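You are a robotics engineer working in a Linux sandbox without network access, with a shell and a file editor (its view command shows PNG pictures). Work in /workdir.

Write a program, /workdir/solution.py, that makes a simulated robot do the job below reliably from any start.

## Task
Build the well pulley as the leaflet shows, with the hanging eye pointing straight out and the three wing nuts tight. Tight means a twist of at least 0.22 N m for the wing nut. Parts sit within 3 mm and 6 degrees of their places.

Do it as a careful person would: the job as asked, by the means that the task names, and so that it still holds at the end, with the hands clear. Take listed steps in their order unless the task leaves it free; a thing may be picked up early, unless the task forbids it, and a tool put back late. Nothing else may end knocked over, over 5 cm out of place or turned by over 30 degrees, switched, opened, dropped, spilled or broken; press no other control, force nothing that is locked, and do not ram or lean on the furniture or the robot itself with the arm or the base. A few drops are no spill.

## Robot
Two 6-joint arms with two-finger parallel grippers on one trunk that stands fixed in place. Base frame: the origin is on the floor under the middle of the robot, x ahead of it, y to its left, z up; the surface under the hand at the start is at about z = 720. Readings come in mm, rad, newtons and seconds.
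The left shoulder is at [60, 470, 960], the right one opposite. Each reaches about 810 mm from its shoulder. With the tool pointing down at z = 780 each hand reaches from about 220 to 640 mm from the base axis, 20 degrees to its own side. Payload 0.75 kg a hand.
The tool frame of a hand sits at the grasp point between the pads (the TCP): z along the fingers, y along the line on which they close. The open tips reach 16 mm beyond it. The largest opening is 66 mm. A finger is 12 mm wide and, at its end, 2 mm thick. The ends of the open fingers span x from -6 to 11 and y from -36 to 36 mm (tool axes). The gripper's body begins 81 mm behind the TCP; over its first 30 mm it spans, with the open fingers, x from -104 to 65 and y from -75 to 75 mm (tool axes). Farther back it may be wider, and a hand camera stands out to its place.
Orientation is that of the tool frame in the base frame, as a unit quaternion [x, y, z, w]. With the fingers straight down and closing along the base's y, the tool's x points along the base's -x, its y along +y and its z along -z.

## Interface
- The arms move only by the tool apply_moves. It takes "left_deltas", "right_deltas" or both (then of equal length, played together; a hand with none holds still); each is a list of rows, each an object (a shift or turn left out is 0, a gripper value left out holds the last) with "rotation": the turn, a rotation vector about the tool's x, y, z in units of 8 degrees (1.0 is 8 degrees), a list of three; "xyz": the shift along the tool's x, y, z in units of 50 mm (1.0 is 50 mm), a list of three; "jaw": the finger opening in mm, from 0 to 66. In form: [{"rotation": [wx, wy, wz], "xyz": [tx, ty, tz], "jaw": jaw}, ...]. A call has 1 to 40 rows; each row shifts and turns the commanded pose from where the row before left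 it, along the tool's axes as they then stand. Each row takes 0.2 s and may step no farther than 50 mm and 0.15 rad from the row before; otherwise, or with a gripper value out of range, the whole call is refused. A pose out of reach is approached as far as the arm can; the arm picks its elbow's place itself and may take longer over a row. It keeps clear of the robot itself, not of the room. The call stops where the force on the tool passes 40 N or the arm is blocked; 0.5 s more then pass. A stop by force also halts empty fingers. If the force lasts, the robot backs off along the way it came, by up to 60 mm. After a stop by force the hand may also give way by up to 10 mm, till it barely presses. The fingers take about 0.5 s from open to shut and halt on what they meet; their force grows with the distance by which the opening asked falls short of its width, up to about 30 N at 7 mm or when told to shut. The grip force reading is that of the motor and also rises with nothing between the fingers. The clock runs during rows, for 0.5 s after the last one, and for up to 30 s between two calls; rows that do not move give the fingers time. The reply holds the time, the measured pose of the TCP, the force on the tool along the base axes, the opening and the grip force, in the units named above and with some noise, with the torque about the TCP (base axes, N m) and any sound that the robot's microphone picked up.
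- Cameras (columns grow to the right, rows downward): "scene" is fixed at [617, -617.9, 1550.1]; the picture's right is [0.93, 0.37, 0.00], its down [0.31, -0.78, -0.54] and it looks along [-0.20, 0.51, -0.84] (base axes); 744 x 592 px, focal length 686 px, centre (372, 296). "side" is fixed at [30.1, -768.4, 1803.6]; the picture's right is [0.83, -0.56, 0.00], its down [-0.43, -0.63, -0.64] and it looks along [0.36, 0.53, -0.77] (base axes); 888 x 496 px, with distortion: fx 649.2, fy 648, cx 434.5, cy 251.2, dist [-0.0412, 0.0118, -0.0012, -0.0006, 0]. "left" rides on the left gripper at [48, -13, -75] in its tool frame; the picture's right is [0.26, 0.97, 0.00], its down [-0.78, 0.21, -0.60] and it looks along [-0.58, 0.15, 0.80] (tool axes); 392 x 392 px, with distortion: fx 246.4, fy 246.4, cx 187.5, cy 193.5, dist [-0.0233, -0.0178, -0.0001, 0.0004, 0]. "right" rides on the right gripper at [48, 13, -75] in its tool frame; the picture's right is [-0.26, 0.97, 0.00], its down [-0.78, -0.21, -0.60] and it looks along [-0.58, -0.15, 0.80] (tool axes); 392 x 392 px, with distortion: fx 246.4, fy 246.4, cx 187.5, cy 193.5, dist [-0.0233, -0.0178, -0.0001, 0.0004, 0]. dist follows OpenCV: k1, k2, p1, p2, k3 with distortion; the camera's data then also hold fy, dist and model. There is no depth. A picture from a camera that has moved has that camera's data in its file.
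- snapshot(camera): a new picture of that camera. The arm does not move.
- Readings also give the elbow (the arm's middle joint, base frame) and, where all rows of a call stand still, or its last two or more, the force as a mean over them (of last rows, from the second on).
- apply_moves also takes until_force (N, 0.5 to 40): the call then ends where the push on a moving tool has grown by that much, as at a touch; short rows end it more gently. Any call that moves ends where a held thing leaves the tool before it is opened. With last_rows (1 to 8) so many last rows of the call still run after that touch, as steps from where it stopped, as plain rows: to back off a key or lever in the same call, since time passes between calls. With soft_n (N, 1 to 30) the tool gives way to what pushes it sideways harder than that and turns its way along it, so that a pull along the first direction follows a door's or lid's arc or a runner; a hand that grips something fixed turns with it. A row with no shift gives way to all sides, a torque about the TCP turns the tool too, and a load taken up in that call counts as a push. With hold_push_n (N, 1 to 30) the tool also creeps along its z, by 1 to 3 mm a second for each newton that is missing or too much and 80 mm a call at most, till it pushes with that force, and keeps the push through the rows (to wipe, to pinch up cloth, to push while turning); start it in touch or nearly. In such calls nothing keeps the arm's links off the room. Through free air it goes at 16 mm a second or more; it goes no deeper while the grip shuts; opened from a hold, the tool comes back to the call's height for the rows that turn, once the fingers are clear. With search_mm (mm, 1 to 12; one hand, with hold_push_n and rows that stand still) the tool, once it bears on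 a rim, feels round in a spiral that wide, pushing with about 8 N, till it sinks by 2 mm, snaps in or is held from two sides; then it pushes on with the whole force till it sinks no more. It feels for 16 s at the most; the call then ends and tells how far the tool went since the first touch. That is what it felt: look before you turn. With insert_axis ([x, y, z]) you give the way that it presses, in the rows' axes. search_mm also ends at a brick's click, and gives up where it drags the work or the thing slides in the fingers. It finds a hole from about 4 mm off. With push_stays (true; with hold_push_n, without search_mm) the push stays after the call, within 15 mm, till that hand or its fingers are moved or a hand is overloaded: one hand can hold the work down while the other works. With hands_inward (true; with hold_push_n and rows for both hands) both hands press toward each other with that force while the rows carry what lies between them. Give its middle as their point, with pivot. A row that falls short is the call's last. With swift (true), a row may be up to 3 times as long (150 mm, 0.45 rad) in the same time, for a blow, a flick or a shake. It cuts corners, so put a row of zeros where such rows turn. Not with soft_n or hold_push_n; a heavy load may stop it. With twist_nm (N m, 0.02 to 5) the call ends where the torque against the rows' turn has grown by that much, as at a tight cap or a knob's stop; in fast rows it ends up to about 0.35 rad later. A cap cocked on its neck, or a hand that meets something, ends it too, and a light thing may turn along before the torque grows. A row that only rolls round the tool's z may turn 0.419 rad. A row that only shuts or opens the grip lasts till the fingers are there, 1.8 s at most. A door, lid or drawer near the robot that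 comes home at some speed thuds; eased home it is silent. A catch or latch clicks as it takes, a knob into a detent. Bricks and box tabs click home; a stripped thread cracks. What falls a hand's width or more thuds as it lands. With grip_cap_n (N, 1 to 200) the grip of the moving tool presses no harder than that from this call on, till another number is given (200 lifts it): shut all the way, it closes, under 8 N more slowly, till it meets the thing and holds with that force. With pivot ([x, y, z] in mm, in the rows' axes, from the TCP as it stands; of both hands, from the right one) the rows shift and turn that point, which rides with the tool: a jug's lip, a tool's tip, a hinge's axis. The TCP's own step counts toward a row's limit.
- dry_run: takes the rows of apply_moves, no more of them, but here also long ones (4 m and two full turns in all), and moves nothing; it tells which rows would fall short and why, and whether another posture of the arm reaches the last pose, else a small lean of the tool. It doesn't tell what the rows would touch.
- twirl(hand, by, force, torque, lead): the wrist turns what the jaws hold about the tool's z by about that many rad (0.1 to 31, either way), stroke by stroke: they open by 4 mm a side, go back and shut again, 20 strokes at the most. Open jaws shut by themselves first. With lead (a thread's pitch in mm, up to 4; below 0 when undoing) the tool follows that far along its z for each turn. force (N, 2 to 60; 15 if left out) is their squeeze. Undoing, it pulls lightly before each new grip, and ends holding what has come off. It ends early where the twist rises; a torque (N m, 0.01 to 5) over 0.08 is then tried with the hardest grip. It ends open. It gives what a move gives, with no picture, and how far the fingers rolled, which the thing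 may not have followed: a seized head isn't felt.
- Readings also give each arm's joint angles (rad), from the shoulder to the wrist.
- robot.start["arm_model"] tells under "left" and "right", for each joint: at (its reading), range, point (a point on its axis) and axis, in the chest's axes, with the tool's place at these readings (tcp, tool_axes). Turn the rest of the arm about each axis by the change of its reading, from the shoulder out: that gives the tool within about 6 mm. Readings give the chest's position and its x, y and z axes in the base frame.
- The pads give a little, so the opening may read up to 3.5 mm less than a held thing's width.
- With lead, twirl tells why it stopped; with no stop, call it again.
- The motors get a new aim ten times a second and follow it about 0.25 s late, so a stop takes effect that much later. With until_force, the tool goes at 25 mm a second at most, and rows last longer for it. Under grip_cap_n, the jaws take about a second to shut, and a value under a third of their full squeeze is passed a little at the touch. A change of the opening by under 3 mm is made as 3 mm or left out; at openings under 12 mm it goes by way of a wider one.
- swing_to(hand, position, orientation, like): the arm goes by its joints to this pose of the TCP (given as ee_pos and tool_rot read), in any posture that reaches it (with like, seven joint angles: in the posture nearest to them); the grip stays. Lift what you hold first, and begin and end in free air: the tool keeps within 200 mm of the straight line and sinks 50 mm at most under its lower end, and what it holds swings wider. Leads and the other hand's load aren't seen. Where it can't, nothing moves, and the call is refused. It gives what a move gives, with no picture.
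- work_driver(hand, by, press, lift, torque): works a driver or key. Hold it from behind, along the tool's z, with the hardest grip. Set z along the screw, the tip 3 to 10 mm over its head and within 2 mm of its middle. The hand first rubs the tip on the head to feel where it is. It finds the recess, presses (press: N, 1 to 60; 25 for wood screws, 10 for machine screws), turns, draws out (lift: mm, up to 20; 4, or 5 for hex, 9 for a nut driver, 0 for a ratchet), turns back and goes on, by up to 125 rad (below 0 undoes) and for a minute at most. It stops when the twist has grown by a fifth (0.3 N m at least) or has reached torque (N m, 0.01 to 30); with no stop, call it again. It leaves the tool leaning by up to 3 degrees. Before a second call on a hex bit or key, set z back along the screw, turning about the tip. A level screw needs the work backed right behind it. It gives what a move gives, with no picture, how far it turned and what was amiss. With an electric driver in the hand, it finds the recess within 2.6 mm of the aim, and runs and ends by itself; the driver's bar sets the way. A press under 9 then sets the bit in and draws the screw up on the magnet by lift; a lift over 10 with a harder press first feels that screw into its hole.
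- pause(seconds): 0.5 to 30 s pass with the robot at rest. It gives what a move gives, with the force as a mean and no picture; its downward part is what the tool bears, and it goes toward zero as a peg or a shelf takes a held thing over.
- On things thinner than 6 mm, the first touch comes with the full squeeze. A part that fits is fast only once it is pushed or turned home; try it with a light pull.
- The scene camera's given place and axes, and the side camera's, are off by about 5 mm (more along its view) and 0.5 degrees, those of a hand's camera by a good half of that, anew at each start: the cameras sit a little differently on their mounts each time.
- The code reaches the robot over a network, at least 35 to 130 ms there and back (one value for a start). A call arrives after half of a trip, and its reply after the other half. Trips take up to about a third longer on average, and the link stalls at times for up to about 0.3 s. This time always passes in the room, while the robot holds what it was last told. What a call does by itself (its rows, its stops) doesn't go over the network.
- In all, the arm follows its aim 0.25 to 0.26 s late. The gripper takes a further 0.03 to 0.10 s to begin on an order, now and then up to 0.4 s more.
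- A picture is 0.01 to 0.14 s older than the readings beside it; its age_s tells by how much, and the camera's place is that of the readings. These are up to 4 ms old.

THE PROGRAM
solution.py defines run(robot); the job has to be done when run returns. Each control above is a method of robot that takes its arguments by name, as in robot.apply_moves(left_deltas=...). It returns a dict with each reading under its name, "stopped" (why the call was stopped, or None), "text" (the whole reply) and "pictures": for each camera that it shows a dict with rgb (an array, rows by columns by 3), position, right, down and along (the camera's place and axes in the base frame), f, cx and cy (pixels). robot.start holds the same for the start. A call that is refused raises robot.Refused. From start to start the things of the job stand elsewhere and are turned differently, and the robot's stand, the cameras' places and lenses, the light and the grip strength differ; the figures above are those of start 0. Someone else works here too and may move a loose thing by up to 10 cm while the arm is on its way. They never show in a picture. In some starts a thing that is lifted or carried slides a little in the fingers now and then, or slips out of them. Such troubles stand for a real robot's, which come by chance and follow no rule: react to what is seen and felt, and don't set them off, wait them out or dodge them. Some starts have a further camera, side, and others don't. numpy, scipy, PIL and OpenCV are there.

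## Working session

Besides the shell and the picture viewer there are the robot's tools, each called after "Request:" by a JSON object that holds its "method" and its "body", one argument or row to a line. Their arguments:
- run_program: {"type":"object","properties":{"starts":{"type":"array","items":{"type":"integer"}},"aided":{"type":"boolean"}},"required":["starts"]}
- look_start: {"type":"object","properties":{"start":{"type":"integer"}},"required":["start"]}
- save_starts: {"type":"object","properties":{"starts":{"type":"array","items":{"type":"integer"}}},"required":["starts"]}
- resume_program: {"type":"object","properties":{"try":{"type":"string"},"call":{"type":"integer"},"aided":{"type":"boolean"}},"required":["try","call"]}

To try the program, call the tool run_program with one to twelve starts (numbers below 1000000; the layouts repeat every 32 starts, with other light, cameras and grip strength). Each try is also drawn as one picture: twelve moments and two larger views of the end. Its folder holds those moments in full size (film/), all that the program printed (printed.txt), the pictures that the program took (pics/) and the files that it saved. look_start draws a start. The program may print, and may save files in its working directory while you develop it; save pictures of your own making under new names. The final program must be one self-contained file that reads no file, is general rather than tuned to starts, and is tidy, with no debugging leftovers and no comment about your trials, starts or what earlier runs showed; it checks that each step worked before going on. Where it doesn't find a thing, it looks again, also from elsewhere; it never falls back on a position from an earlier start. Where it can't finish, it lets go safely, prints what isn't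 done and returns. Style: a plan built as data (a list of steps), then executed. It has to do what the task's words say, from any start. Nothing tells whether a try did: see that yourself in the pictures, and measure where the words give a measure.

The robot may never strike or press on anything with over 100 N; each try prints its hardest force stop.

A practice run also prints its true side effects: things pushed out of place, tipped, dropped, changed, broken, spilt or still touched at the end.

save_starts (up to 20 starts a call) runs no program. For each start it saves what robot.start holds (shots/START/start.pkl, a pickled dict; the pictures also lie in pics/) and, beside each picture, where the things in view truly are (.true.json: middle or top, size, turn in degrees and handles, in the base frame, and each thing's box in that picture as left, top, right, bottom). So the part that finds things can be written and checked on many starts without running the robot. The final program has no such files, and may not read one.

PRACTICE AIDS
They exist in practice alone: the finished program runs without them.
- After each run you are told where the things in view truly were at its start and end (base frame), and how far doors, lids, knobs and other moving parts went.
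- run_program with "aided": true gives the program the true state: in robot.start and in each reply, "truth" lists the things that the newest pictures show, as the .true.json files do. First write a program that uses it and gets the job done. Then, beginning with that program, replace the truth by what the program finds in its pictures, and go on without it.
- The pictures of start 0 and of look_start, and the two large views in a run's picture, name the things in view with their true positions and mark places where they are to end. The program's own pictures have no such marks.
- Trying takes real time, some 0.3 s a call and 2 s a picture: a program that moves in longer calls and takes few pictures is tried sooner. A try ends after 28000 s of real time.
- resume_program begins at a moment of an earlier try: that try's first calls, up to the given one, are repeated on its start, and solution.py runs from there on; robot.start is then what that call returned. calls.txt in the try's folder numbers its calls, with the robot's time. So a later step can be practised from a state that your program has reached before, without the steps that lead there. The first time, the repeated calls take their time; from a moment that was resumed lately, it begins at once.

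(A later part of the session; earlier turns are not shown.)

```bash
cd /workdir; cat src/p4_motion* src/p5_planning*
```

```text
# -------------------------------------------------------------------------------------------------------- motion

class Trouble(Exception):
    """A step went wrong; the message says what was seen or felt."""


class Hand(Arm):
    """An arm with its command. Friction leaves each joint short of its aim, so the aim is made to lead it."""

    FRICTION = vec(0.14, 1.1, 0.45, 0.2, 0.2, 0.2) * DEG
    SCATTER = vec(0.03, 0.12, 0.08, 0.08, 0.06, 0.1) * DEG
    LEAST_STEP = vec(0.012, 0.05, 0.05, 0.04, 0.035, 0.1) * DEG

    def __init__(self, start, name):
        super().__init__(start, name)
        self.q = self.inverse(self.read(start))
        self.aim = self.q.copy()
        self.way = np.zeros(6)                              # the direction in which each joint was last sent
        self.drag = np.c_[np.zeros(6), self.FRICTION]       # for each joint: the lead's middle and its half width
        self.drag_cov = np.array([np.diag([(0.3 * DEG + 0.2 * f) ** 2, (0.2 * f) ** 2]) for f in self.FRICTION])
        self.width = self.gripped = start[f"{name}_grip_width"]
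        self.sent, self.travel = np.zeros(6, bool), 0.0     # the joints that the last move sent, and its length
        self.grip_force = start[f"{name}_finger_force"]
        self.force = vec(*start[f"{name}_ft_force"])
        self.torque = vec(*start[f"{name}_wrist_torque"])

    @property
    def tool(self):
        return self.true(self.q)

    def lead(self, q, way):
        return self.drag[:, 0] + self.drag[:, 1] * way + vec(0, -0.8 * DEG * self.load(q)[0], 0, 0, 0, 0)

    def learn(self, sent, travel):
        """Learns the leads from where the joints that were sent have come to rest in free air."""
        misses = self.aim - self.q - self.lead(self.q, self.way)
        for j in np.flatnonzero(sent):
            cov, row = self.drag_cov[j], vec(1, self.way[j])
            cov[0, 0] += self.SCATTER[j] ** 2 * (0.7 + travel / 20)
            gain = cov @ row / (row @ cov @ row + self.SCATTER[j] ** 2)
            self.drag[j] += gain * np.clip(misses[j], -1.5 * DEG, 1.5 * DEG)
            cov -= np.outer(gain, row @ cov)
        self.drag[:, 1] = np.clip(self.drag[:, 1], 0.4 * self.FRICTION, 2 * self.FRICTION)

    def aims_for(self, path):
        """The aims that make the joints follow a path, and which joints it moves."""
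        aims, aim, here, sent = [], self.aim, self.q.copy(), np.zeros(6, bool)
        for q in path:
            moves = np.abs(q - here) > self.LEAST_STEP
            self.way[moves] = np.sign(q - here)[moves]
            here[moves] = q[moves]
            aim = np.where(moves, np.clip(q + self.lead(q, self.way), self.LOW - 0.04, self.HIGH + 0.025), aim)
            aims.append(aim)
            sent |= moves
        return aims, sent

    def rows_for(self, aims):
        """The rows that take the command through these aims; a step that is too long for a row is halved."""
        rows, aims = [], list(aims)
        while aims:
            change, step = np.abs(aims[0] - self.aim), self.forward(self.aim).inv() @ self.forward(aims[0])
            if change.max() > 0.41 or norm(step.p) > 46 or (change[:5].max() > 1e-9 and norm(rotvec(step.R)) > 0.145):
                aims.insert(0, (self.aim + aims[0]) / 2)
            else:
                rows.append({"xyz": (step.p / 50).round(6).tolist(), "rotation": (rotvec(step.R) / (8 * DEG)).round(6).tolist()})
                self.aim = aims.pop(0)
        return rows

    def restart(self):
        """After a call that ended early, the command lies where the tool is."""
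        self.aim, self.way = self.q.copy(), np.zeros(6)
        self.unsettle()

    def unsettle(self):
        """Has the leads learnt anew, as when the load has changed."""
        self.drag_cov[:, 0, 0] += (0.5 * self.FRICTION) ** 2

    def correction(self, goal, point, slack):
        """Joints that bring a point of the tool to its place at goal, sparing the stiff joints where they can.

        Slack is the error that matters little: sideways, in height and in angle.
        """
        tool, twists = self.true(self.q, twists=True)
        jacobian = twists[:, :6].copy()
        jacobian[:3] -= skew(tool.R @ point) @ jacobian[3:]
        weights = 1 / np.repeat(slack, (2, 1, 3))
        error = np.r_[goal.out(point) - tool.out(point), rotvec(goal.R @ tool.R.T)] * weights
        jacobian *= weights[:, None]
        used = np.ones(6, bool)
        for _ in range(6):
            step = np.zeros(6)
            a = jacobian[:, used]
            step[used] = np.linalg.solve(a.T @ a + np.diag((6 * self.FRICTION[used] / DEG) ** 2), a.T @ error)
            least = self.LEAST_STEP * np.where(step * self.way < 0, vec(1.5, 3, 3, 1.5, 1.5, 2), 1.01)
            short = np.where(used, np.abs(step) / least, np.inf)
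            if short.min() >= 1:
                break
            used[short.argmin()] = False
        return self.q + step * used


class Rig:
    """The robot with its two hands and what is known of the room."""

    def __init__(self, robot, kinds):
        self.robot = robot
        self.hands = {name: Hand(robot.start, name) for name in ("left", "right")}
        self.left, self.right = self.hands.values()
        self.tracker = Tracker(self.hands, kinds)
        self.reply = robot.start

    def joints(self):
        return {name: hand.q for name, hand in self.hands.items()}

    def where(self, thing):
        return self.tracker.pose_of(thing, self.joints())

    def _note_joints(self, hand, q):
        before, after = hand.forward(hand.q), hand.forward(q)
        hand.q = q
        travel = norm(after.p - before.p) + 100 * norm(rotvec(after.R @ before.R.T))
        self.tracker.arm_moved(hand.name, travel)
        return travel

    def note(self, reply):
        self.reply = reply
        for name, hand in self.hands.items():
            hand.width, hand.grip_force = reply[f"{name}_grip_width"], reply[f"{name}_finger_force"]
            hand.force, hand.torque = vec(*reply[f"{name}_ft_force"]), vec(*reply[f"{name}_wrist_torque"])
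            hand.travel = self._note_joints(hand, hand.inverse(hand.read(reply)))

    def send(self, hand, rows, **options):
        for first in range(0, len(rows), 40):
            try:
                self.note(self.robot.apply_moves(**{f"{hand.name}_deltas": rows[first:first + 40]}, **options))
                why = self.reply["stopped"] or next((why for key, why in self.reply.items() if "out of reach" in key), None)
            except self.robot.Refused as refusal:
                why = refusal
            if why:
                hand.restart()
                # A stop sets the command to the measured pose; else a swing to that pose does.
                if why is not self.reply["stopped"]:
                    with suppress(self.robot.Refused):
                        self.robot.swing_to(hand=hand.name, position=self.reply[f"{hand.name}_ee_pos"],
                                            orientation=self.reply[f"{hand.name}_tool_rot"])
                raise Trouble(f"the {hand.name} hand did not get there: {why}")

    def follow(self, hand, path, jaw=None, rest=1, free=True):
        """Takes the joints along a path, a row for each of its points. In free air the leads are learnt."""
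        aims, hand.sent = hand.aims_for(path)
        rows = hand.rows_for(aims) + [{} for _ in range(rest)]
        if jaw is not None:
            rows[0]["jaw"] = float(jaw)
        self.send(hand, rows)
        if free:
            hand.learn(hand.sent, hand.travel)

    def straight(self, hand, goal, pace=20.0, **options):
        """Takes the tool in a straight line to a true pose, at about pace mm a row."""
        start = hand.tool
        length = norm(goal.p - start.p) + 200 * norm(rotvec(goal.R @ start.R.T))
        self.follow(hand, [hand.solve(start.toward(goal, share)) for share in eased(length / pace)], **options)

    def settle(self, hand, goal, point=Z * 14, within=(0.4, 1.0), tries=8, free=True):
        """Corrects the tool till a point of it is within so many mm of its place, sideways and in height."""
        for attempt in range(tries + 1):
            miss = hand.tool.out(point) - goal.out(point)
            turned = norm(rotvec(goal.R @ hand.tool.R.T))
            if norm(miss[:2]) < within[0] and abs(miss[2]) < within[1] and turned < 2 * DEG:
                return True
            if attempt < tries:
                self.follow(hand, [hand.correction(goal, point, (within[0] / 2, within[1], 0.8 * DEG))], free=free)
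        return False

    def relax(self, hand, back=0.7):
        """Takes the push out of an arm where it stands, and pulls back by a share of what its friction holds."""
        hand.way *= -back
        self.send(hand, hand.rows_for([hand.q + hand.lead(hand.q, hand.way)]))

    def set_jaw(self, hand, width, **options):
        self.send(hand, [{"jaw": float(width)}, {}], **options)

    def view(self, hand):
        picture = self.robot.snapshot(camera=hand.name)["pictures"][hand.name]
        self._note_joints(hand, hand.inverse(camera_pose(picture) @ hand.mount.inv()))
        view = View(hand.name, picture, self.joints(), {name: each.width for name, each in self.hands.items()})
        self.tracker.mask_fingers(view)
        return view

    def look(self, hand, things=None):
        view = self.view(hand)
        self.tracker.update([view], things)
        return view


def eased(steps):
    """Shares of a way, from the first step to 1, with shorter steps at both ends."""
    if steps < 2.5:
        return np.linspace(0, 1, int(steps) + 2)[1:]
    t = np.linspace(0, 1, int(steps * 1.3) + 3)[1:]
    return 0.4 * t + 0.6 * t * t * (3 - 2 * t)


# ------------------------------------------------------------------------------------------------------ planning

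PAD = vec(3, 0, 11)     # the point of the tool at which things are held
SPARE = 13.0            # how much wider than a thing the fingers are opened
SPINS = stack([flat(Z * 0, a) for a in np.arange(24) * 15 * DEG])


class Room:
    """What a hand has to keep clear of: the table and some (shape, pose) pairs; and poses that have served it ill."""

    def __init__(self, pairs, shunned=()):
        self.pairs, self.shunned = pairs, shunned
        self.cloud = np.vstack([Z * 0] + [pose.out(shape.cloud) for shape, pose in pairs])

    CELL, CORNER, CELLS = 2.0, vec(150, -850), (400, 850)

    def _cells(self, points):
        cells = np.rint((points[..., :2] - self.CORNER) / self.CELL).astype(int)
        return tuple(np.clip(cells[..., i], 0, self.CELLS[i] - 1) for i in (0, 1))

    @cached_property
    def relief(self):
        """The height of the room over a grid on the table."""
        relief = np.full(self.CELLS, TABLE)
        for shape, pose in self.pairs:
            for solid, planes in zip(shape.solids, shape.planes_by_solid):
                window = tuple(slice(cells.min(), cells.max() + 1) for cells in self._cells(pose.out(solid)))
                places = np.moveaxis(np.mgrid[window], 0, -1) * self.CELL + self.CORNER - pose.p[:2]
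                normals = planes[:, :3] @ pose.R.T
                upward = normals[:, 2] > 0
                limits = -(places @ normals[:, :2].T + planes[:, 3]) / (normals[:, 2] + np.where(upward, 1e-6, -1e-6))
                top, bottom = limits[..., upward].min(-1), limits[..., ~upward].max(-1)
                relief[window] = np.maximum(relief[window], np.where(top > bottom, top + pose.p[2], 0))
        return relief

    def height(self, points):
        return self.relief[self._cells(points)]

    def misgivings(self, tools):
        return sum(1.5 * np.exp(-((tools.p - pose.p) ** 2).sum(1) / 400 - ((tools.R - pose.R) ** 2).sum((1, 2)) / 0.3)
                   for pose in self.shunned)

    def rough_costs(self, hand, tools, grip, fall=0.0):
        """The costs of many poses of a hand; infinite also where its body or open fingers lie well in the relief."""
        costs = pose_costs(hand, tools) + self.misgivings(tools)
        some = np.flatnonzero(np.isfinite(costs))
        fingers = [shape.cloud[::9] + Y * side * grip.openings[1] / 2 for side, shape in FINGERS.items()]
        for probes, least in ((np.vstack(fingers), -4), (BODY.cloud[::4], 3)):
            points = probes @ tools.R[some].transpose(0, 2, 1) + tools.p[some, None]
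            fits = (points[..., 2] + fall - self.height(points)).min(1, initial=np.inf) > least
            costs[some[~fits]], some = np.inf, some[fits]
        return costs

    def gap(self, shape, pose, far=30.0):
        """The least distance of a shape from the room, up to far."""
        points, centre = pose.out(shape.cloud), pose.out(shape.centre)
        gap = min(far, points[:, 2].min() - TABLE)
        for other, where in self.pairs:
            near = norm(points - where.out(other.centre), axis=1) < other.radius + gap
            if near.any():
                gap = min(gap, other.distance(where.into(points[near])).min())
        near = (((self.cloud - centre) ** 2).sum(1) < (shape.radius + gap) ** 2) & (self.cloud[:, 2] > points[:, 2].min() - gap)
        return min(gap, shape.distance(pose.into(self.cloud[near])).min()) if near.any() else gap

    def finger_gap(self, tool, *openings, far=8.0):
        return min(self.gap(shape, tool.shifted(tool.R[:, 1] * side * opening / 2), far)
                   for side, shape in FINGERS.items() for opening in openings)

    def crowding(self, tool, openings):
        """How little room the hand has at a pose: zero for plenty, infinite where it would touch."""
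        body = self.gap(BODY, tool, 20)
        if body < 3.5 or self.finger_gap(tool.shifted(Z * 1.5), *openings) < 1:
            return np.inf
        return (20 - body) / 16 + (6 - self.finger_gap(tool.shifted(Z * 5), *openings, far=6)) / 4


@dataclass
class Grip:
    """A way to hold a thing: the tool's pose in the thing's axes, and the width between the fingers."""
    tool: Pose
    width: float
    cost: float = 0.0
    leeway: float = 3.0     # how much higher it still holds

    @property
    def openings(self):
        return self.width, min(self.width + SPARE, 66)


def grips_at(kind, height, width, reach, azimuths=(0,), cost=0.0, leeway=3.0):
    """Grips across a thing's axis, swung about the closing line by up to reach degrees from straight above."""
    own = Room([(SHAPES[kind], flat(Z * 1000))])
    turns = [hand_axes((azimuth + 90) * DEG, swing_by * DEG) for azimuth in azimuths for swing_by in range(-reach, reach + 1, 6)]
    grips = [Grip(Pose(Z * height - R @ PAD, R), width, cost, leeway) for R in turns]
    return [grip for grip in grips if own.finger_gap(grip.tool.shifted(Z * 1000), width + 4, far=1) > 0.3]


def grip_by_ends(length):
    R = np.array([X, Z, -Y]).T
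    return [Grip(Pose(Z * length / 2 - R @ PAD, R), length, 1.0)]


def likes(kind):
    """The motions that leave a thing of this kind looking as it did."""
    flip = Pose(Z * SHAPES[kind].corners[:, 2].max(), rot(X * np.pi))
    spins = SPINS[::{"eye": 24, "studded strap": 24, "nut": 12, "drilled strap": 12, "wheel": 6}.get(kind, 1)]
    if kind in ("nut", "studded strap"):
        return spins
    flipped = flip @ spins
    return Pose(np.vstack([spins.p, flipped.p]), np.vstack([spins.R, flipped.R]))


ROUND_ABOUT = range(0, 360, 30)
GRIPS = {
    "studded strap": grips_at("studded strap", 38, 8, 42, ROUND_ABOUT),
    "drilled strap": grips_at("drilled strap", 2.5, 44, 48, (90,)),
    "washer": grips_at("washer", 2.5, 28, 48),
    "bush": grips_at("bush", 19.5, 16, 90) + grip_by_ends(27),
    "sleeve": grips_at("sleeve", 27, 16, 90) + grips_at("sleeve", 17.5, 16, 90, cost=1.0) + grip_by_ends(35),
    "wheel": grips_at("wheel", 23, 30, 42, range(0, 90, 15)),
    "eye": grips_at("eye", 28.5, 21, 60, ROUND_ABOUT),
    "nut": grips_at("nut", 14, 39, 180, leeway=4.5) + grips_at("nut", 7, 15, 48, (90,), cost=1.5),
}


@dataclass
class Reach:
    """A pose of a thing that a hand can serve: which one of those offered, how far above it, and the cost."""
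    cost: float
    index: int
    rise: float


def cheapest(costs, judge, limit=np.inf, patience=25):
    """The best of some candidates with these least costs; judge(index) gives the further cost and the rise."""
    best = None
    for index in np.argsort(costs)[:patience]:
        if not costs[index] < limit:
            break
        further, rise = judge(index)
        if costs[index] + further < limit:
            best = Reach(costs[index] + further, index, rise)
            limit = best.cost - 0.05
    return best


def pose_costs(hand, tools):
    """The cost of each pose, as far as the arm alone tells it; the closing line should lie level."""
    lean = np.abs(tools.R[:, 2, 1])
    return (np.maximum(hand.strain(tools), hand.strain(tools.shifted(Z * 25)))
            + np.where((lean < 0.65) & (tools.axis[:, 2] < -0.45), (lean / 0.3) ** 2, np.inf))


def least_tilts(hand, points):
    """How far the fingers have to point away from the shoulder for their tips to reach each point."""
    tilts, length = np.arange(0, 61, 1) * DEG, hand.palm + 16
    offsets = (points - hand.shoulder)[..., None, :]
    wrists = np.hypot(norm(offsets[..., :2], axis=-1) - length * np.sin(tilts), offsets[..., 2] + length * np.cos(tilts))
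    reach = abs(hand.upper + hand.fore * np.exp(0.46j))
    return tilts[np.minimum((np.minimum.accumulate(wrists, -1) > reach).sum(-1), len(tilts) - 1)]


def upright_tool(hand, place, yaw, point, roll):
    """The most upright pose with a point of the tool at a place and its x along yaw or against it.

    Of the two, it is the one at which the wrist is nearer to a roll.
    """
    lean = rot(cross(level(heading(place - hand.shoulder)), Z) * least_tilts(hand, place))
    tools = [Pose(place - R @ point, R) for R in (lean @ hand_axes(yaw), lean @ hand_axes(yaw + np.pi))]
    return min(tools, key=lambda tool: abs(hand.solve(tool)[5] - roll))


def plan_taking(hand, room, grip, poses, limit=np.inf):
    """At which of a thing's like poses a grip takes it best. Close over a surface, the fingers stay a little higher."""
    tools = poses @ grip.tool

    def judge(index):
        rise = np.clip(0.3 - room.finger_gap(tools[index], *grip.openings, far=1), 0, grip.leeway)
        return rise / 4 + room.crowding(tools[index].shifted(Z * rise), grip.openings), rise

    return cheapest(room.rough_costs(hand, tools, grip, 2), judge, limit)


@dataclass
class Goals:
    """Poses in which a thing may be left, with their costs, and how far above them it may be let go."""
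    poses: Pose
    costs: np.ndarray
    fall: float = 0.0


def plan_leaving(hand, room, grip, goals, limit=np.inf):
    """In which of the goals a grip leaves a thing best, and how far above it the fingers have to open."""
    tools = goals.poses @ grip.tool

    def judge(index):
        rises = np.r_[0:min(goals.fall, 5):1.5, 6:goals.fall:4, goals.fall]
        best = room.crowding(tools[index].shifted(Z * goals.fall), grip.openings) + goals.fall / 20, goals.fall
        for rise in rises[:-1]:
            if np.isfinite(best[0]) and rise / 20 < best[0]:
                best = min(best, (room.crowding(tools[index].shifted(Z * rise), grip.openings) + rise / 20, rise))
        return best

    return cheapest(room.rough_costs(hand, tools, grip, goals.fall) + goals.costs, judge, limit)


@dataclass
class Transfer:
    """How a hand can take a thing to one of some goals; its grip holds for the thing's pose as it is tracked."""
    cost: float
    hand: Hand
    like: Pose
    grip: Grip
    rise: float


def plan_transfer(hands, room, kind, pose, goals, limit):
    """The best way to take a thing from a pose to a goal with one grip, or None."""
    alike = likes(kind)
    poses = pose @ alike
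    options = [(grip.cost + pose_costs(hand, poses @ grip.tool).min(), hand, grip) for hand in hands for grip in GRIPS[kind]]
    best = None
    for least, hand, grip in sorted(options, key=lambda option: option[0]):
        least_leave = (pose_costs(hand, goals.poses @ grip.tool) + goals.costs).min(initial=np.inf) if least < limit else 0
        take = least + least_leave < limit and plan_taking(hand, room, grip, poses, limit - grip.cost - least_leave)
        leave = take and plan_leaving(hand, room, grip, goals, limit - grip.cost - take.cost)
        if leave:
            best = Transfer(grip.cost + take.cost + leave.cost, hand, alike[take.index], grip, take.rise)
            limit = best.cost - 0.05
    return best


def onward_costs(hands, room, kind, poses, goals):
    """For many poses of a thing that lies on its side, about what it costs at least to take it on from there to some goals."""
    alike, costs = likes(kind), np.full(len(poses.p), np.inf)
    alike = alike[np.abs(alike.R[:, 0, 0]) > 0.99]
    for hand in hands:
        for grip in GRIPS[kind]:
            leave = grip.cost + (room.rough_costs(hand, goals.poses @ grip.tool, grip, goals.fall) + goals.costs).min(initial=np.inf)
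            for like in alike if np.isfinite(leave) else ():
                some = np.flatnonzero(costs > leave)
                costs[some] = np.minimum(costs[some], leave + room.rough_costs(hand, poses[some] @ like @ grip.tool, grip, 2))
    return costs


def free_spots(room, grounds, radius):
    """Points on the mat and the boards with level, free ground about them."""
    around = np.array([Z * 0] + [level(a) * r for r in np.arange(radius + 6, 0, -4) for a in np.arange(0, 6.28, 4 / r)])
    under = np.array([level(a) * 17 for a in np.arange(8) * np.pi / 4])
    spots = []
    for shape, pose in grounds:
        x, y, z = shape.solids[0].max(0)
        for spot in pose.out(np.array([(a, b, z) for a in np.arange(20 - x, x, 20) for b in np.arange(20 - y, y, 20)])):
            if room.height(spot + around).max() < spot[2] + 1.5 and room.height(spot + under).min() > spot[2] - 1.5:
                spots.append(spot)
    return np.array(spots).reshape(-1, 3)


def goals_at(spots, kind, tilts):
    """The poses of a thing on spots, turned any way and tilted about its x; tilts maps degrees to costs."""
    shape = SHAPES[kind]
    R = np.vstack([SPINS.R @ rot(X * tilt * DEG) for tilt in tilts])
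    offsets = -R @ shape.centre - np.outer((R[:, 2] @ (shape.corners - shape.centre).T).min(1), Z)
    poses = Pose((spots[:, None] + offsets).reshape(-1, 3), np.tile(R, (len(spots), 1, 1)))
    return Goals(poses, np.tile(np.repeat(vec(*tilts.values()), len(SPINS.p)), len(spots)), 1.5)


OUTLOOKS = np.array([hand_axes(yaw * DEG, tilt * DEG) for yaw in range(0, 360, 20) for tilt in (-30, -15, 0, 15)])


def plan_look(hands, room, point, distance, sights):
    """A hand and a pose from which it sees a point, as far as can be from some earlier lines of sight."""
    def option(hand):
        sight = OUTLOOKS @ hand.mount.R @ unit(vec(0, -0.2, 1))
        tools = Pose(point - sight * distance - OUTLOOKS @ hand.mount.p, OUTLOOKS)
        alike = sum(np.exp(-((sight - earlier) ** 2).sum(1) / 0.25) for earlier in sights)
        effort = np.abs((hand.inverse(tools) - hand.q) * vec(1, 1, 1, 0.3, 0.3, 0.15)).max(1)

        def judge(index):
            eye, tool = point - sight[index] * distance, tools[index]
            blocked = sum(shape.hides(pose.into(point[None]), pose.into(eye), 4)[0] for shape, pose in room.pairs)
            cramped = room.gap(BODY, tool) < 20 or room.finger_gap(tool, 66, far=20) < 15
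            return np.inf if cramped else 3.0 * blocked, 0

        reach = cheapest(hand.strain(tools) + room.misgivings(tools) + 3 * alike + 0.5 * effort, judge, patience=60)
        return (reach.cost, hand, tools[reach.index], sight[reach.index]) if reach else (np.inf, None, None, None)

    return min(map(option, hands), key=lambda found: found[0])[1:]


def plan_way(hand, room, goal, load=None, clearance=22, pace=26):
    """A path of the joints to goal that arches over the room. The load is the held (shape, pose in the tool)."""
    def gap(q):
        tool = hand.true(q)
        gaps = [room.gap(BODY, tool), room.finger_gap(tool, hand.width, far=30)]
        return min(gaps + [room.gap(load[0], tool @ load[1])] if load else gaps)

    def path(arch, shares):
        height = np.clip(np.minimum(shares, 1 - shares) / 0.25, 0, 1) * (arch > 0)
        along = shares if arch == 0 else np.clip((shares - 0.1) / 0.8, 0, 1)
        return hand.q + np.outer(along, goal - hand.q) - np.outer(np.sin(height * np.pi / 2), vec(0, arch, 0, 0, 0, 0))

    length = np.abs((goal - hand.q) * vec(550, 550, 450, 220, 220, 190)).max()
    ends, best = (gap(hand.q), gap(goal)), None
    for arch in (0, 0.03, 0.07, 0.15, 0.25, 0.4, 0.6):
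        steps = (length + 1100 * arch) / pace
        shares = np.linspace(0, 1, int(steps * 1.3) + 3)[1:-1]
        from_ends = steps * pace / 3 * np.c_[shares, 1 - shares]
        needed = np.minimum(clearance, (np.array(ends) - 2 + from_ends / 2).min(1))
        lack = max(need - gap(q) for need, q in zip(needed, path(arch, shares)))
        if best is None or lack < best[0] - 2:
            best = lack, path(arch, eased(steps))
        if lack <= 0:
            break
    if best[0] > 16:
        raise Trouble(f"the {hand.name} hand finds no free way")
    return best[1]
```

```bash
cd /workdir; cat src/p6_finding* src/p7_scout*
```

```text
# ------------------------------------------------------------------------------------------------------- finding

@dataclass(frozen=True)
class Looks:
    """A part's material, and how it comes to rest: turns about its x and y and the period of its yaw, in degrees."""
    tint: str
    rests: tuple


LOOKS = {
    "studded strap": Looks("pale", ((0, 0, 180),)),
    "drilled strap": Looks("pale", ((0, 0, 180),)),
    "wheel": Looks("red", ((0, 0, 90), (12, 0, 360))),
    "eye": Looks("black", ((0, 5, 360), (0, 19, 360), (90, -15, 360))),
    "washer": Looks("pale", ((0, 0, 1),)),
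    "bush": Looks("brass", ((0, 0, 1), (90, 0, 180))),
    "sleeve": Looks("black", ((0, 0, 1), (90, 0, 180))),
    "nut": Looks("grey", ((0, 0, 180), (85, 0, 360), (117, 0, 360), (170, 0, 360))),
}
GROUNDS = {"mat": "rubber", "parts board": "wood", "wheel board": "wood"}
# The red wheels on the leaflet: across it, up along it, half width and half height.
PRINTED_WHEELS = [(152, 239, 28, 18), (-152, 120, 33, 19), (-59, 133, 25, 18), (43, 130, 24, 18), (146, 125, 23, 13),
                  (-112, 52, 34, 24), (87, 76, 26, 10), (87, 28, 26, 10)]


def turns(vectors):
    """The rotation matrices of many rotation vectors."""
    angles = norm(vectors, axis=1)[:, None, None]
    K = cross(np.eye(3), unit(vectors)[:, None])
    return np.eye(3) + np.sin(angles) * K + (1 - np.cos(angles)) * K @ K


def spread_directions(count):
    heights = 1 - (2 * np.arange(count) + 1) / count
    return np.array([level(2.39996 * i) * np.sqrt(1 - h * h) + Z * h for i, h in enumerate(heights)])


def climb(judge, pose, centre, steps, rounds=7):
    """Improves a pose by trying ever smaller changes to it; judge scores a stack of poses."""
    random = np.random.default_rng(0)
    for shrink in 0.75 ** np.arange(rounds):
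        twists = random.normal(size=(120, 6)) * vec(*steps) * shrink
        R = turns(twists[:, 3:]) @ pose.R
        scores = judge(Pose(pose.out(centre) + twists[:, :3] - R @ centre, R))
        twist = twists[np.argsort(scores)[-10:]].mean(0)
        pose = pose.turned(rot(twist[3:]), pose.out(centre)).shifted(twist[:3])
    return pose


class Overhead(View):
    """A view as if its camera had looked straight down. Its layers hold the evidence for edges and materials."""

    HEIGHT = TABLE + 10

    def __init__(self, view, cell, corner, size):
        eye = view.pose.p
        rise = eye[2] - self.HEIGHT
        xs, ys = (corner[i] + cell * np.arange(size[i]) for i in (0, 1))
        ground = np.dstack([*np.meshgrid(xs, ys[::-1]), np.full(size[::-1], self.HEIGHT)])
        super().__init__(view.name, {
            "rgb": sample(view.rgb, view.pixels(ground)), "position": eye, "right": X, "down": -Y, "along": -Z,
            "f": rise / cell, "cx": (eye[0] - xs[0]) / cell + 0.5, "cy": (ys[-1] - eye[1]) / cell + 0.5}, None, None)
        slant = norm(ground - eye, axis=2) / rise
        self.free &= view.shows(ground) & (slant < 1.9)
        self.weight = cv2.erode(self.free, np.ones((3, 3))) * np.minimum(1, 1.6 / slant ** 2)
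        self.tints = {material: self.tint(material) for material in TINTS}
        clutter = cv2.blur(self.ridges().mean(0), (15, 15))
        coded = np.clip(self.colour * 80 + 40, 0, 255).astype(np.uint8)
        stands_out = ramp(norm(coded - cv2.medianBlur(coded, int(30 / cell) * 2 + 1).astype(np.float32), axis=2), 6, 14)
        materials = [tint * (1 if material == "pale" else stands_out) - 0.6 for material, tint in self.tints.items()]
        self.layers = np.rint(100 * self.weight * np.array([*(self.ridges() - 0.15 - clutter), *materials])).astype(np.int8)
        self._ridges = self.colour = None

    def cover(self, shape, pose):
        """Takes away the evidence that a known thing accounts for."""
        covered = np.zeros_like(self.free)
        for solid in shape.solids:
            corners = pose.out(solid)
            corners[:, 2] = np.minimum(corners[:, 2], self.pose.p[2] - 20)
            cv2.fillConvexPoly(covered, cv2.convexHull(np.rint(self.pixels(corners)).astype(np.int32)), 1)
        covered = cv2.dilate(covered, np.ones((3, 3))) > 0
        self.layers[:, covered] = -12 * self.weight[covered]
        for tint in self.tints.values():
            tint[covered] = 0

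    def pixels(self, points):
        offsets = points - self.pose.p
        return offsets[..., :2] * (self.f * (-1, 1)) / offsets[..., 2:] + self.middle


class Sketch:
    """A part's outline from all sides, as a fixed number of points, and some points inside it."""

    SIDES = spread_directions(400)
    POINTS = 56

    def __init__(self, kind):
        self.shape, self.looks = SHAPES[kind], LOOKS[kind]
        self.outlines = np.full((len(self.SIDES), 2, self.POINTS, 3), np.nan)
        inside = np.random.default_rng(0).uniform(self.shape.corners.min(0), self.shape.corners.max(0), (4000, 3))
        self.core = inside[(self.shape.distance(inside) < -1.2) & (norm(inside[:, :2], axis=1) > 6)][:20]
        self.rests = [rot(Z * yaw) @ rot(Y * pitch * DEG) @ rot(X * tilt * DEG) for tilt, pitch, period in self.looks.rests
                      for yaw in np.arange(0, period * DEG, 4 / self.shape.radius)]
        leans = [rot(vec(x, y, 0) * DEG) for x in (-18, 0, 18) for y in (-18, 0, 18)] if self.shape.radius < 50 else [np.eye(3)]
        self.leanings = [rest @ lean for rest in self.rests for lean in leans]

    def resting(self, turns, levels):
        """The poses, with the centre over the origin, in which the part's lowest point has these heights."""
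        R = np.array(turns)
        lowest = (R[:, 2] @ (self.shape.corners - self.shape.centre).T).min(1)
        return Pose(np.vstack([np.outer(TABLE + height - lowest, Z) - R @ self.shape.centre for height in levels]),
                    np.tile(R, (len(levels), 1, 1)))

    def _outlines_from(self, sides):
        for side in np.unique(sides[np.isnan(self.outlines[sides, 0, 0, 0])]):
            points, tangents, outward, lengths = self.shape.outline(self.shape.centre + 300 * self.SIDES[side])
            shares = np.cumsum(lengths * norm(cross(tangents, self.SIDES[side]), axis=1) * (1 + outward.any(1)))
            picked = np.searchsorted(shares, (np.arange(self.POINTS) + 0.5) / self.POINTS * shares[-1])
            self.outlines[side] = points[picked], points[picked] + tangents[picked]
        return self.outlines[sides]

    def cells(self, overhead, poses):
        """The layer, row and column at which each point of the sketch lies, for a stack of poses."""
        sights = overhead.pose.p - poses.p - poses.R @ self.shape.centre
        outlines = self._outlines_from((np.einsum("kj,kji->ki", sights, poses.R) @ self.SIDES.T).argmax(1))
        onward = poses.R.transpose(0, 2, 1)
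        pixels, ahead = (overhead.pixels(outlines[:, i] @ onward + poses.p[:, None]) for i in (0, 1))
        along = ahead - pixels
        bins = np.rint(np.arctan2(along[..., 0], -along[..., 1]) * BINS / np.pi).astype(int) % BINS
        pixels = np.rint(np.hstack([pixels, overhead.pixels(self.core @ onward + poses.p[:, None])])).astype(int)
        tint = np.full((len(bins), len(self.core)), BINS + list(TINTS).index(self.looks.tint))
        return np.hstack([bins, tint]), pixels[..., 1], pixels[..., 0]


SKETCHES = {kind: Sketch(kind) for kind in LOOKS}


@dataclass
class Sighting:
    """A pose at which pictures seem to show a part, and how clearly they do."""
    pose: Pose
    merit: float


class Search:
    """A search of some views over a rectangle of the table, from corner low to corner high."""

    TILE = 32

    def __init__(self, views, low, high, cell, margin=130):
        self.cell, self.low = cell, vec(*low[:2])
        self.tiles = np.ceil((vec(*high[:2]) - self.low) / cell / self.TILE).astype(int)
        self.margin = int(margin / cell)
        self.size = self.tiles * self.TILE + 2 * self.margin
        self.overheads = [Overhead(view, cell, self.low - self.margin * cell, self.size) for view in views]
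        self.taken = []

    def cover(self, shape, pose):
        self.taken.append((shape, pose))
        for overhead in self.overheads:
            overhead.cover(shape, pose)

    def ground(self, column, row):
        return np.r_[self.low + self.cell * (vec(column, self.size[1] - 1 - row) - self.margin), 0]

    def find_ground(self, kind, low_y, high_y):
        """The likeliest pose of the mat or a board between two values of y, and how well the pictures bear it out."""
        tint, size = GROUNDS[kind], np.ptp(SHAPES[kind].corners, axis=0)[:2]
        weights = sum(overhead.weight for overhead in self.overheads)
        gap = cv2.getStructuringElement(cv2.MORPH_ELLIPSE, (int(30 / self.cell) * 2 + 1,) * 2)
        shares = sum(overhead.weight * (cv2.morphologyEx(overhead.tints[tint], cv2.MORPH_CLOSE, gap) - 0.5)
                     for overhead in self.overheads) / (weights + 0.3)
        steps = np.arange(-int(norm(size) / 2 / self.cell) - 8, int(norm(size) / 2 / self.cell) + 9) * self.cell
        offsets = np.dstack(np.meshgrid(steps, -steps))
        ys = self.ground(0, 0)[1] - self.cell * np.arange(self.size[1])[:, None]
        found = []
        for yaw in np.arange(-135, -44, 3) * DEG:
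            beyond = (np.abs(offsets @ rot(Z * yaw)[:2, :2]) - size / 2).max(2)
            kernel = np.where(np.abs(beyond) < 20, -np.sign(beyond), 0.2 * (beyond < 0))
            scores = cv2.filter2D(shares, -1, kernel / np.abs(kernel).sum(), borderType=cv2.BORDER_CONSTANT)
            scores *= (ys > low_y) & (ys < high_y)
            row, column = np.unravel_index(scores.argmax(), scores.shape)
            found.append(Sighting(flat(self.ground(column, row) + Z * TABLE, yaw), 2 * scores[row, column]))
        return max(found, key=lambda sighting: sighting.merit)

    def _lookup(self, sketch, poses):
        """The summed evidence for each of a stack of poses, and the number of pictures that show it."""
        evidence, witnesses = np.zeros((2, len(poses.p)))
        for overhead in self.overheads:
            layers, rows, columns = sketch.cells(overhead, poses)
            rows, columns = np.clip(rows, 0, self.size[1] - 1), np.clip(columns, 0, self.size[0] - 1)
            evidence += overhead.layers[layers, rows, columns].mean(1) / 100
            witnesses += overhead.weight[rows, columns].mean(1)
        return evidence, witnesses

    def _sweep(self, sketch, poses):
        """For each tile the best of some poses, at the best place in it, with its evidence."""
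        half, found = self.TILE // 2, []
        witnesses = cv2.blur(sum(overhead.weight for overhead in self.overheads), (int(sketch.shape.radius / self.cell),) * 2)
        for i, j in np.ndindex(*self.tiles):
            column, row = self.margin + vec(i, j).astype(int) * self.TILE + half
            placed = poses.shifted(self.ground(column, row))
            scores = np.zeros((len(poses.p), self.TILE, self.TILE), np.int32)
            for overhead in self.overheads:
                if overhead.weight[row - half:row + half, column - half:column + half].mean() > 0.1:
                    windows = np.lib.stride_tricks.sliding_window_view(overhead.layers, (self.TILE,) * 2, (1, 2))
                    layers, rows, columns = sketch.cells(overhead, placed)
                    rows, columns = (np.clip(index - half, 0, limit - 1)
                                     for index, limit in zip((rows, columns), windows.shape[1:]))
                    for point in range(0, layers.shape[1], 8):
                        some = np.s_[:, point:point + 8]
                        scores += windows[layers[some], rows[some], columns[some]].sum(1, dtype=np.int16)
            scores = scores / (1 + witnesses[row - half:row + half, column - half:column + half])
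            for top, left in ((0, 0), (0, half), (half, 0), (half, half)):
                quarter = scores[:, top:top + half, left:left + half]
                k, r, c = np.unravel_index(quarter.argmax(), quarter.shape)
                found.append((quarter[k, r, c], placed[k].shifted(vec(left + c - half, half - top - r, 0) * self.cell)))
        return [pose for _, pose in sorted(found, key=lambda each: -each[0])]

    def refine(self, kind, pose):
        sketch = SKETCHES[kind]
        steps = vec(1.2, 1.2, 1.8, *[2 / sketch.shape.radius] * 3) * max(self.cell, 1)
        pose = climb(lambda poses: self._lookup(sketch, poses)[0], pose, sketch.shape.centre, steps)
        # A straight edge or a plain patch bears out a shifted pose as well; a part doesn't.
        shifted = pose.shifted(np.array([Z * 0] + [level(a) * 0.35 * sketch.shape.radius for a in np.arange(24) * 15 * DEG]))
        evidence, witnesses = self._lookup(sketch, Pose(shifted.p, np.tile(pose.R, (25, 1, 1))))
        return Sighting(pose, (evidence[0] - 0.6 * max(evidence[1:].max(), 0)) / (witnesses[0] + 1))

    def sightings(self, kind, count, levels, leaning=False):
        """The likeliest poses of a kind of part with its lowest point about so high over the table, best first."""
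        sketch, found = SKETCHES[kind], []
        for pose in self._sweep(sketch, sketch.resting(sketch.leanings if leaning else sketch.rests, levels))[:6 * count]:
            if len(found) < count and not overlaps(kind, pose, self.taken + [(sketch.shape, each.pose) for each in found]):
                found.append(self.refine(kind, pose))
        return sorted(found, key=lambda sighting: -sighting.merit)


def overlaps(kind, pose, pairs):
    """Whether a part at a pose would take up the place of one of some (shape, pose) pairs."""
    own, core = SHAPES[kind], pose.out(SKETCHES[kind].core)
    return any((shape.distance(where.into(core)) < 1.5).mean() > 0.3
               or shape is own and norm((where.out(own.centre) - pose.out(own.centre))[:2]) < 0.6 * min(own.radius, 25)
               for shape, where in pairs)


def find_leaflet(views):
    """The pose of the leaflet, from the red wheels printed on it, and how well the pictures bear it out."""
    rings = [(u + scale * a * np.cos(turn), w + scale * b * np.sin(turn), sign) for scale, sign in ((0.65, 1), (1.7, -1))
             for u, w, a, b in PRINTED_WHEELS for turn in np.arange(6) * np.pi / 3]
    across, up, signs = np.array(rings).T
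    points = np.outer(across, X) + np.outer(up, vec(0, np.sin(30 * DEG), np.cos(30 * DEG)))
    reds = [cv2.GaussianBlur(view.tint("red") * view.free, (0, 0), 2) for view in views]

    def judge(poses):
        placed = points @ poses.R.transpose(0, 2, 1) + poses.p[:, None]
        return sum(sample(red, view.pixels(placed)) @ signs for view, red in zip(views, reds)) * 2 / len(points)

    poses = stack([flat((x, y, TABLE), yaw * DEG) for x in range(480, 760, 10) for y in range(-230, 260, 12)
                   for yaw in range(-110, -60, 10)])
    pose = climb(judge, poses[judge(poses).argmax()], Z * 0, (8, 8, 0, 0, 0, 0.07), 10)
    return Sighting(pose, judge(pose[None])[0])


KINDS = ["mat", "parts board", "wheel board", "leaflet", "studded strap", "drilled strap", "wheel", "eye", "washer",
         "washer", "bush", "sleeve", "nut", "nut", "nut"]
HOMES = {"mat": KINDS[4:5], "wheel board": KINDS[5:7], "parts board": KINDS[7:]}
# Places from which the left hand surveys the table (the right one mirrors them): x, y, yaw and tilt in degrees.
RASTERS = [[(410, 430, -10, -5), (440, 290, 30, -5), (320, 270, -20, -5), (320, 110, 10, -5), (440, 120, -30, -5),
            (390, 150, -25, 22)],
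           [(310, 430, 20, -5), (450, 380, -50, -10), (380, 250, 0, 10), (450, 190, 50, -10), (340, 40, -10, 5),
            (420, 60, 0, 22)]]
WORK_AREA = vec(250, -540), vec(690, 520)
LOW_LEVELS, HIGH_LEVELS = (1, 8, 16), (25, 35, 47)
LARGE = ("studded strap", "drilled strap", "wheel")
PLAIN = 0.12        # the merit from which a sighting counts


class Scout(Rig):
    """Moves the hands about the room and finds the things in it."""

    def __init__(self, robot):
        super().__init__(robot, KINDS)
        self.mat, self.parts_board, self.wheel_board, self.leaflet, self.base = self.tracker.things[:5]
        self.shunned = []

    def all(self, kind):
        return [thing for thing in self.tracker.things if thing.kind == kind]

    def held(self, hand):
        return next((thing for thing in self.tracker.known() if thing.holder is hand), None)

    def with_parts(self, thing):
        return [thing] + [part for part in self.tracker.known() if part.holder is thing]

    def support(self, thing):
        """How much of the outline of a thing and the parts on it the last pictures bore out, as far as they showed it."""
        parts = self.with_parts(thing)
        return (1 + sum(part.shown * part.support for part in parts)) / (1 + sum(part.shown for part in parts))

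    def refit(self, views, thing, doubts, good=0.45):
        """Fits pictures with ever more doubt about a thing till the fit is good, and keeps the best. Returns its support."""
        before, fits = self.tracker.state(), []
        for doubt in doubts:
            self.tracker.restore(before)
            self.tracker.doubt(thing, doubt)
            self.tracker.update(views)
            fits.append((self.support(thing) - 0.04 * len(fits), self.tracker.state()))
            if self.support(thing) > good:
                break
        self.tracker.restore(max(fits, key=lambda fit: fit[0])[1])
        return self.support(thing)

    def others(self, but):
        """The known things, but for one and what it carries."""
        return [thing for thing in self.tracker.known() if but is None or but not in (thing, thing.holder)]

    def room(self, *without):
        """The known things. Beyond them to both sides, the table is taken to be cluttered."""
        things = [thing for thing in self.tracker.known() if not isinstance(thing.holder, Hand)]
        pairs = [(thing.shape, self.where(thing)) for thing in things if thing not in without]
        pairs.append((SHAPES["stand"], flat(Z * TABLE)))
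        for side, board in ((1, self.wheel_board), (-1, self.parts_board)):
            if board.pose is not None:
                edge = max(side * board.pose.p[1] + 90, *(side * self.where(thing).p[1] for thing in things)) + 110
                pairs.append((SHAPES["clutter"], flat((board.pose.p[0] + 200, side * edge, TABLE), np.pi * (side < 0))))
        return Room(pairs, self.shunned)

    # Moving about

    def go(self, hand, q, jaw=None):
        thing = self.held(hand)
        # At full reach the shoulder barely lifts the studded strap, so that is carried low and slowly.
        care = {"clearance": 4, "pace": 8} if thing is self.base else {}
        self.follow(hand, plan_way(hand, self.room(), q, thing and (thing.shape, thing.pose), **care), jaw)

    def park(self, hand):
        home = vec(0.25 if hand is self.right else -0.25, -0.25, 2.0, 0, 1.35, 0)
        if np.abs(hand.q - home).max() > 0.15:
            self.go(hand, home)

    def travel(self, hand, tool, jaw=None):
        """Takes a hand to a pose, with the other one out of the way."""
        self.park(self.left if hand is self.right else self.right)
        q = hand.solve(tool)
        try:
            if not hand.reaches(q):
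                raise Trouble(f"the {hand.name} hand cannot reach {tool.p.round()}")
            self.go(hand, q, jaw)
        except Trouble:
            self.shunned.append(tool)
            raise

    def rise(self, hand, height):
        """Lifts a hand straight up, and draws it in where the arm would come out straight."""
        goal = hand.tool.shifted(Z * height)
        for _ in range(12):
            if hand.reaches(hand.solve(goal)):
                break
            goal = goal.shifted(-Z * height / 20 - 2 * level(hand.q[0]))
        self.straight(hand, goal, 6)
        if hand.tool.p[2] < goal.p[2] - 8:
            self.straight(hand, goal, 6)

    # Finding

    def look_at(self, points, distance, but=None, hands=None):
        """Pictures of some points, each from another side; they also correct what is known of the other things."""
        views, sights = [], []
        for point in points:
            hand, tool, sight = plan_look(hands or self.hands.values(), self.room(but), point, distance, sights[-2:])
            if hand is not None:
                self.travel(hand, tool, None if self.held(hand) else 66)
                views.append(self.look(hand, self.others(but)))
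                sights.append(sight)
        return views

    def look_over(self, centre, but=None):
        corners = [vec(centre[0] + x, centre[1] + y, TABLE + 10) for x, y in ((-70, -70), (70, -70), (70, 70), (-70, 70), (0, 0))]
        return self.look_at(corners, 215, but)

    def raster(self, number):
        views = []
        for hand, side in ((self.left, 1), (self.right, -1)):
            for x, y, yaw, tilt in RASTERS[number % len(RASTERS)]:
                self.travel(hand, Pose(vec(x, side * y, 930), hand_axes(side * yaw * DEG, tilt * DEG)), 66)
                views.append(self.view(hand))
        return views

    def search(self, views, low, high, cell, but=None, on_top=False):
        """A search that passes over the known things; on_top, it also takes in what lies on the large parts."""
        search = Search(views, low, high, cell)
        for thing in self.others(but):
            if on_top and thing.kind in LARGE:
                search.taken.append((thing.shape, self.where(thing)))
            elif thing.kind not in GROUNDS and not isinstance(thing.holder, Hand):
                search.cover(thing.shape, self.where(thing))
        return search

    def find_grounds(self, views):
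        """Finds the boards, which calibrate the arms, and then the leaflet and the mat."""
        def accept(thing, sighting, least, doubt):
            if sighting.merit < least:
                raise Trouble(f"the {thing.kind} is not to be seen")
            self.tracker.put(thing, sighting.pose, vec(doubt, doubt, 0.1, 0.001, 0.001, doubt / 180))

        def fit(thing, hand, least, rough=False):
            self.tracker.update([view for view in views if view.name == hand.name], [thing], rough)
            if thing.support < least:
                raise Trouble(f"the pictures do not agree on where the {thing.kind} is")

        search = Search(views, *WORK_AREA, 4, 60)
        for board, hand, span in ((self.parts_board, self.right, (-500, -50)), (self.wheel_board, self.left, (50, 500))):
            accept(board, search.find_ground(board.kind, *span), 0.3, 20)
            fit(board, hand, 0.6, rough=True)
        self.tracker.update(views, [])
        accept(self.leaflet, find_leaflet(views), 0.7, 0)
        search = Search(views, *WORK_AREA, 4, 60)
        search.cover(self.leaflet.shape, self.leaflet.pose)
        accept(self.mat, search.find_ground("mat", -200, 200), 0.3, 8)
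        for hand in (self.right, self.left):
            fit(self.mat, hand, 0.5)
        self.tracker.update(views, [])
        accept(self.leaflet, find_leaflet(views), 0.7, 0)

    def adopt(self, thing, pose, views):
        """Starts to track a thing that has been sighted."""
        spread = vec(1, 1, 1, *[1.2 / thing.shape.radius] * 3)
        if thing.shape.radius < 30 and min(pose.tilt, np.pi - pose.tilt * (thing.kind != "nut")) < 22 * DEG:
            pose = pose.turned(swing(pose.axis, Z * np.sign(pose.axis[2])), pose.out(thing.shape.centre))
            spread[3:5] = 0.015
        if thing is self.base:
            pose = pose @ flat(Z * 0, np.pi * (pose.yaw > 0))
            if self.on_mat(pose):
                pose, spread[2:5] = flat((*pose.p[:2], TABLE + 5), pose.yaw), (0.1, 0.001, 0.001)
        self.tracker.put(thing, pose, spread, seen_by=min(views, key=lambda view: norm(view.pose.p - pose.p)))

    def on_mat(self, pose):
        ends = self.mat.pose.into(pose.out(np.outer((-PITCH, PITCH), X)))
        return bool(np.all(np.abs(ends[:, :2]) < (132, 75)) and pose.tilt < 3 * DEG and pose.p[2] < TABLE + 8.5)

    def find_parts(self, things, views, low, high, levels=LOW_LEVELS):
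        """Searches pictures for those of some things that are missing."""
        search = self.search(views, low, high, 1.5)
        for kind in dict.fromkeys(thing.kind for thing in things):
            missing = [thing for thing in things if thing.kind == kind and thing.pose is None]
            for sighting in search.sightings(kind, 2 * len(missing) + 3, levels) if missing else []:
                if missing and sighting.merit > PLAIN and not overlaps(kind, sighting.pose, search.taken):
                    self.adopt(missing.pop(), sighting.pose, views)
                    search.cover(SHAPES[kind], sighting.pose)

    def survey(self):
        """Finds the mat, the boards, the leaflet and the parts about them."""
        for number in range(3):
            views = self.raster(number)
            saved = self.tracker.state()
            try:
                self.find_grounds(views)
                break
            except Trouble:
                self.tracker.restore(saved)
                if number == 2:
                    raise
        for home, kinds in HOMES.items():
            centre = self.all(home)[0].pose.p
            near = views + (self.look_over(centre) if home == "parts board" else [])
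            self.tracker.update(views, [])
            self.find_parts([thing for thing in self.tracker.things if thing.kind in kinds], near,
                            centre - (165, 165, 0), centre + (165, 165, 0))
        for thing in self.tracker.things:
            if thing.pose is None:
                self.locate(thing)

    def lose(self, thing):
        thing.lost_at = self.where(thing).out(thing.shape.centre)
        thing.pose = thing.holder = None

    def inspect(self, thing):
        """Looks closely where a loose thing is thought to be, and takes its pose anew. False if it isn't there."""
        centre, radius = thing.pose.out(thing.shape.centre), thing.shape.radius
        lowest = thing.pose.out(thing.shape.corners)[:, 2].min() - TABLE
        on_top = any(other.shape.distance(self.where(other).into(centre[None]))[0] < min(radius, 25)
                     for other in self.others(thing) if other.kind in LARGE)
        views = []
        for count in (2, 1):
            views += self.look_at([centre] * (len(views) + count), 130 + radius, thing)[len(views):]
            if not views:
                break
            search = self.search(views, centre - 23, centre + 23, 0.75 if radius < 30 else 1.5, thing, on_top)
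            found = search.sightings(thing.kind, 4, [max(lowest + change, 0) for change in (-4, 1)], leaning=True)
            if found and found[0].merit > PLAIN:
                self.adopt(thing, found[0].pose, views)
                self.tracker.update(views, [thing])
                if thing.support > thing.least_support + 0.1:
                    return True
        self.lose(thing)
        return False

    def locate(self, thing):
        """Makes sure where a loose thing is: where it was last seen, near there or anywhere on the table."""
        if thing.pose is not None and self.inspect(thing):
            return
        last = thing.lost_at
        for number in range(last is None, 3):
            views = self.raster(number) if number else self.look_over(last)
            area = WORK_AREA if number else (last - 165, last + 165)
            for levels, on_top in ((LOW_LEVELS, False), (HIGH_LEVELS, True), (LOW_LEVELS, True)):
                for sighting in self.search(views, *area, 1.5, thing, on_top).sightings(thing.kind, 6, levels)[:2]:
                    if sighting.merit > 0.7 * PLAIN:
                        self.adopt(thing, sighting.pose, views)
                        if self.inspect(thing):
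                            return
        thing.lost_at = last
        raise Trouble(f"the {thing.kind} is nowhere to be seen")
```

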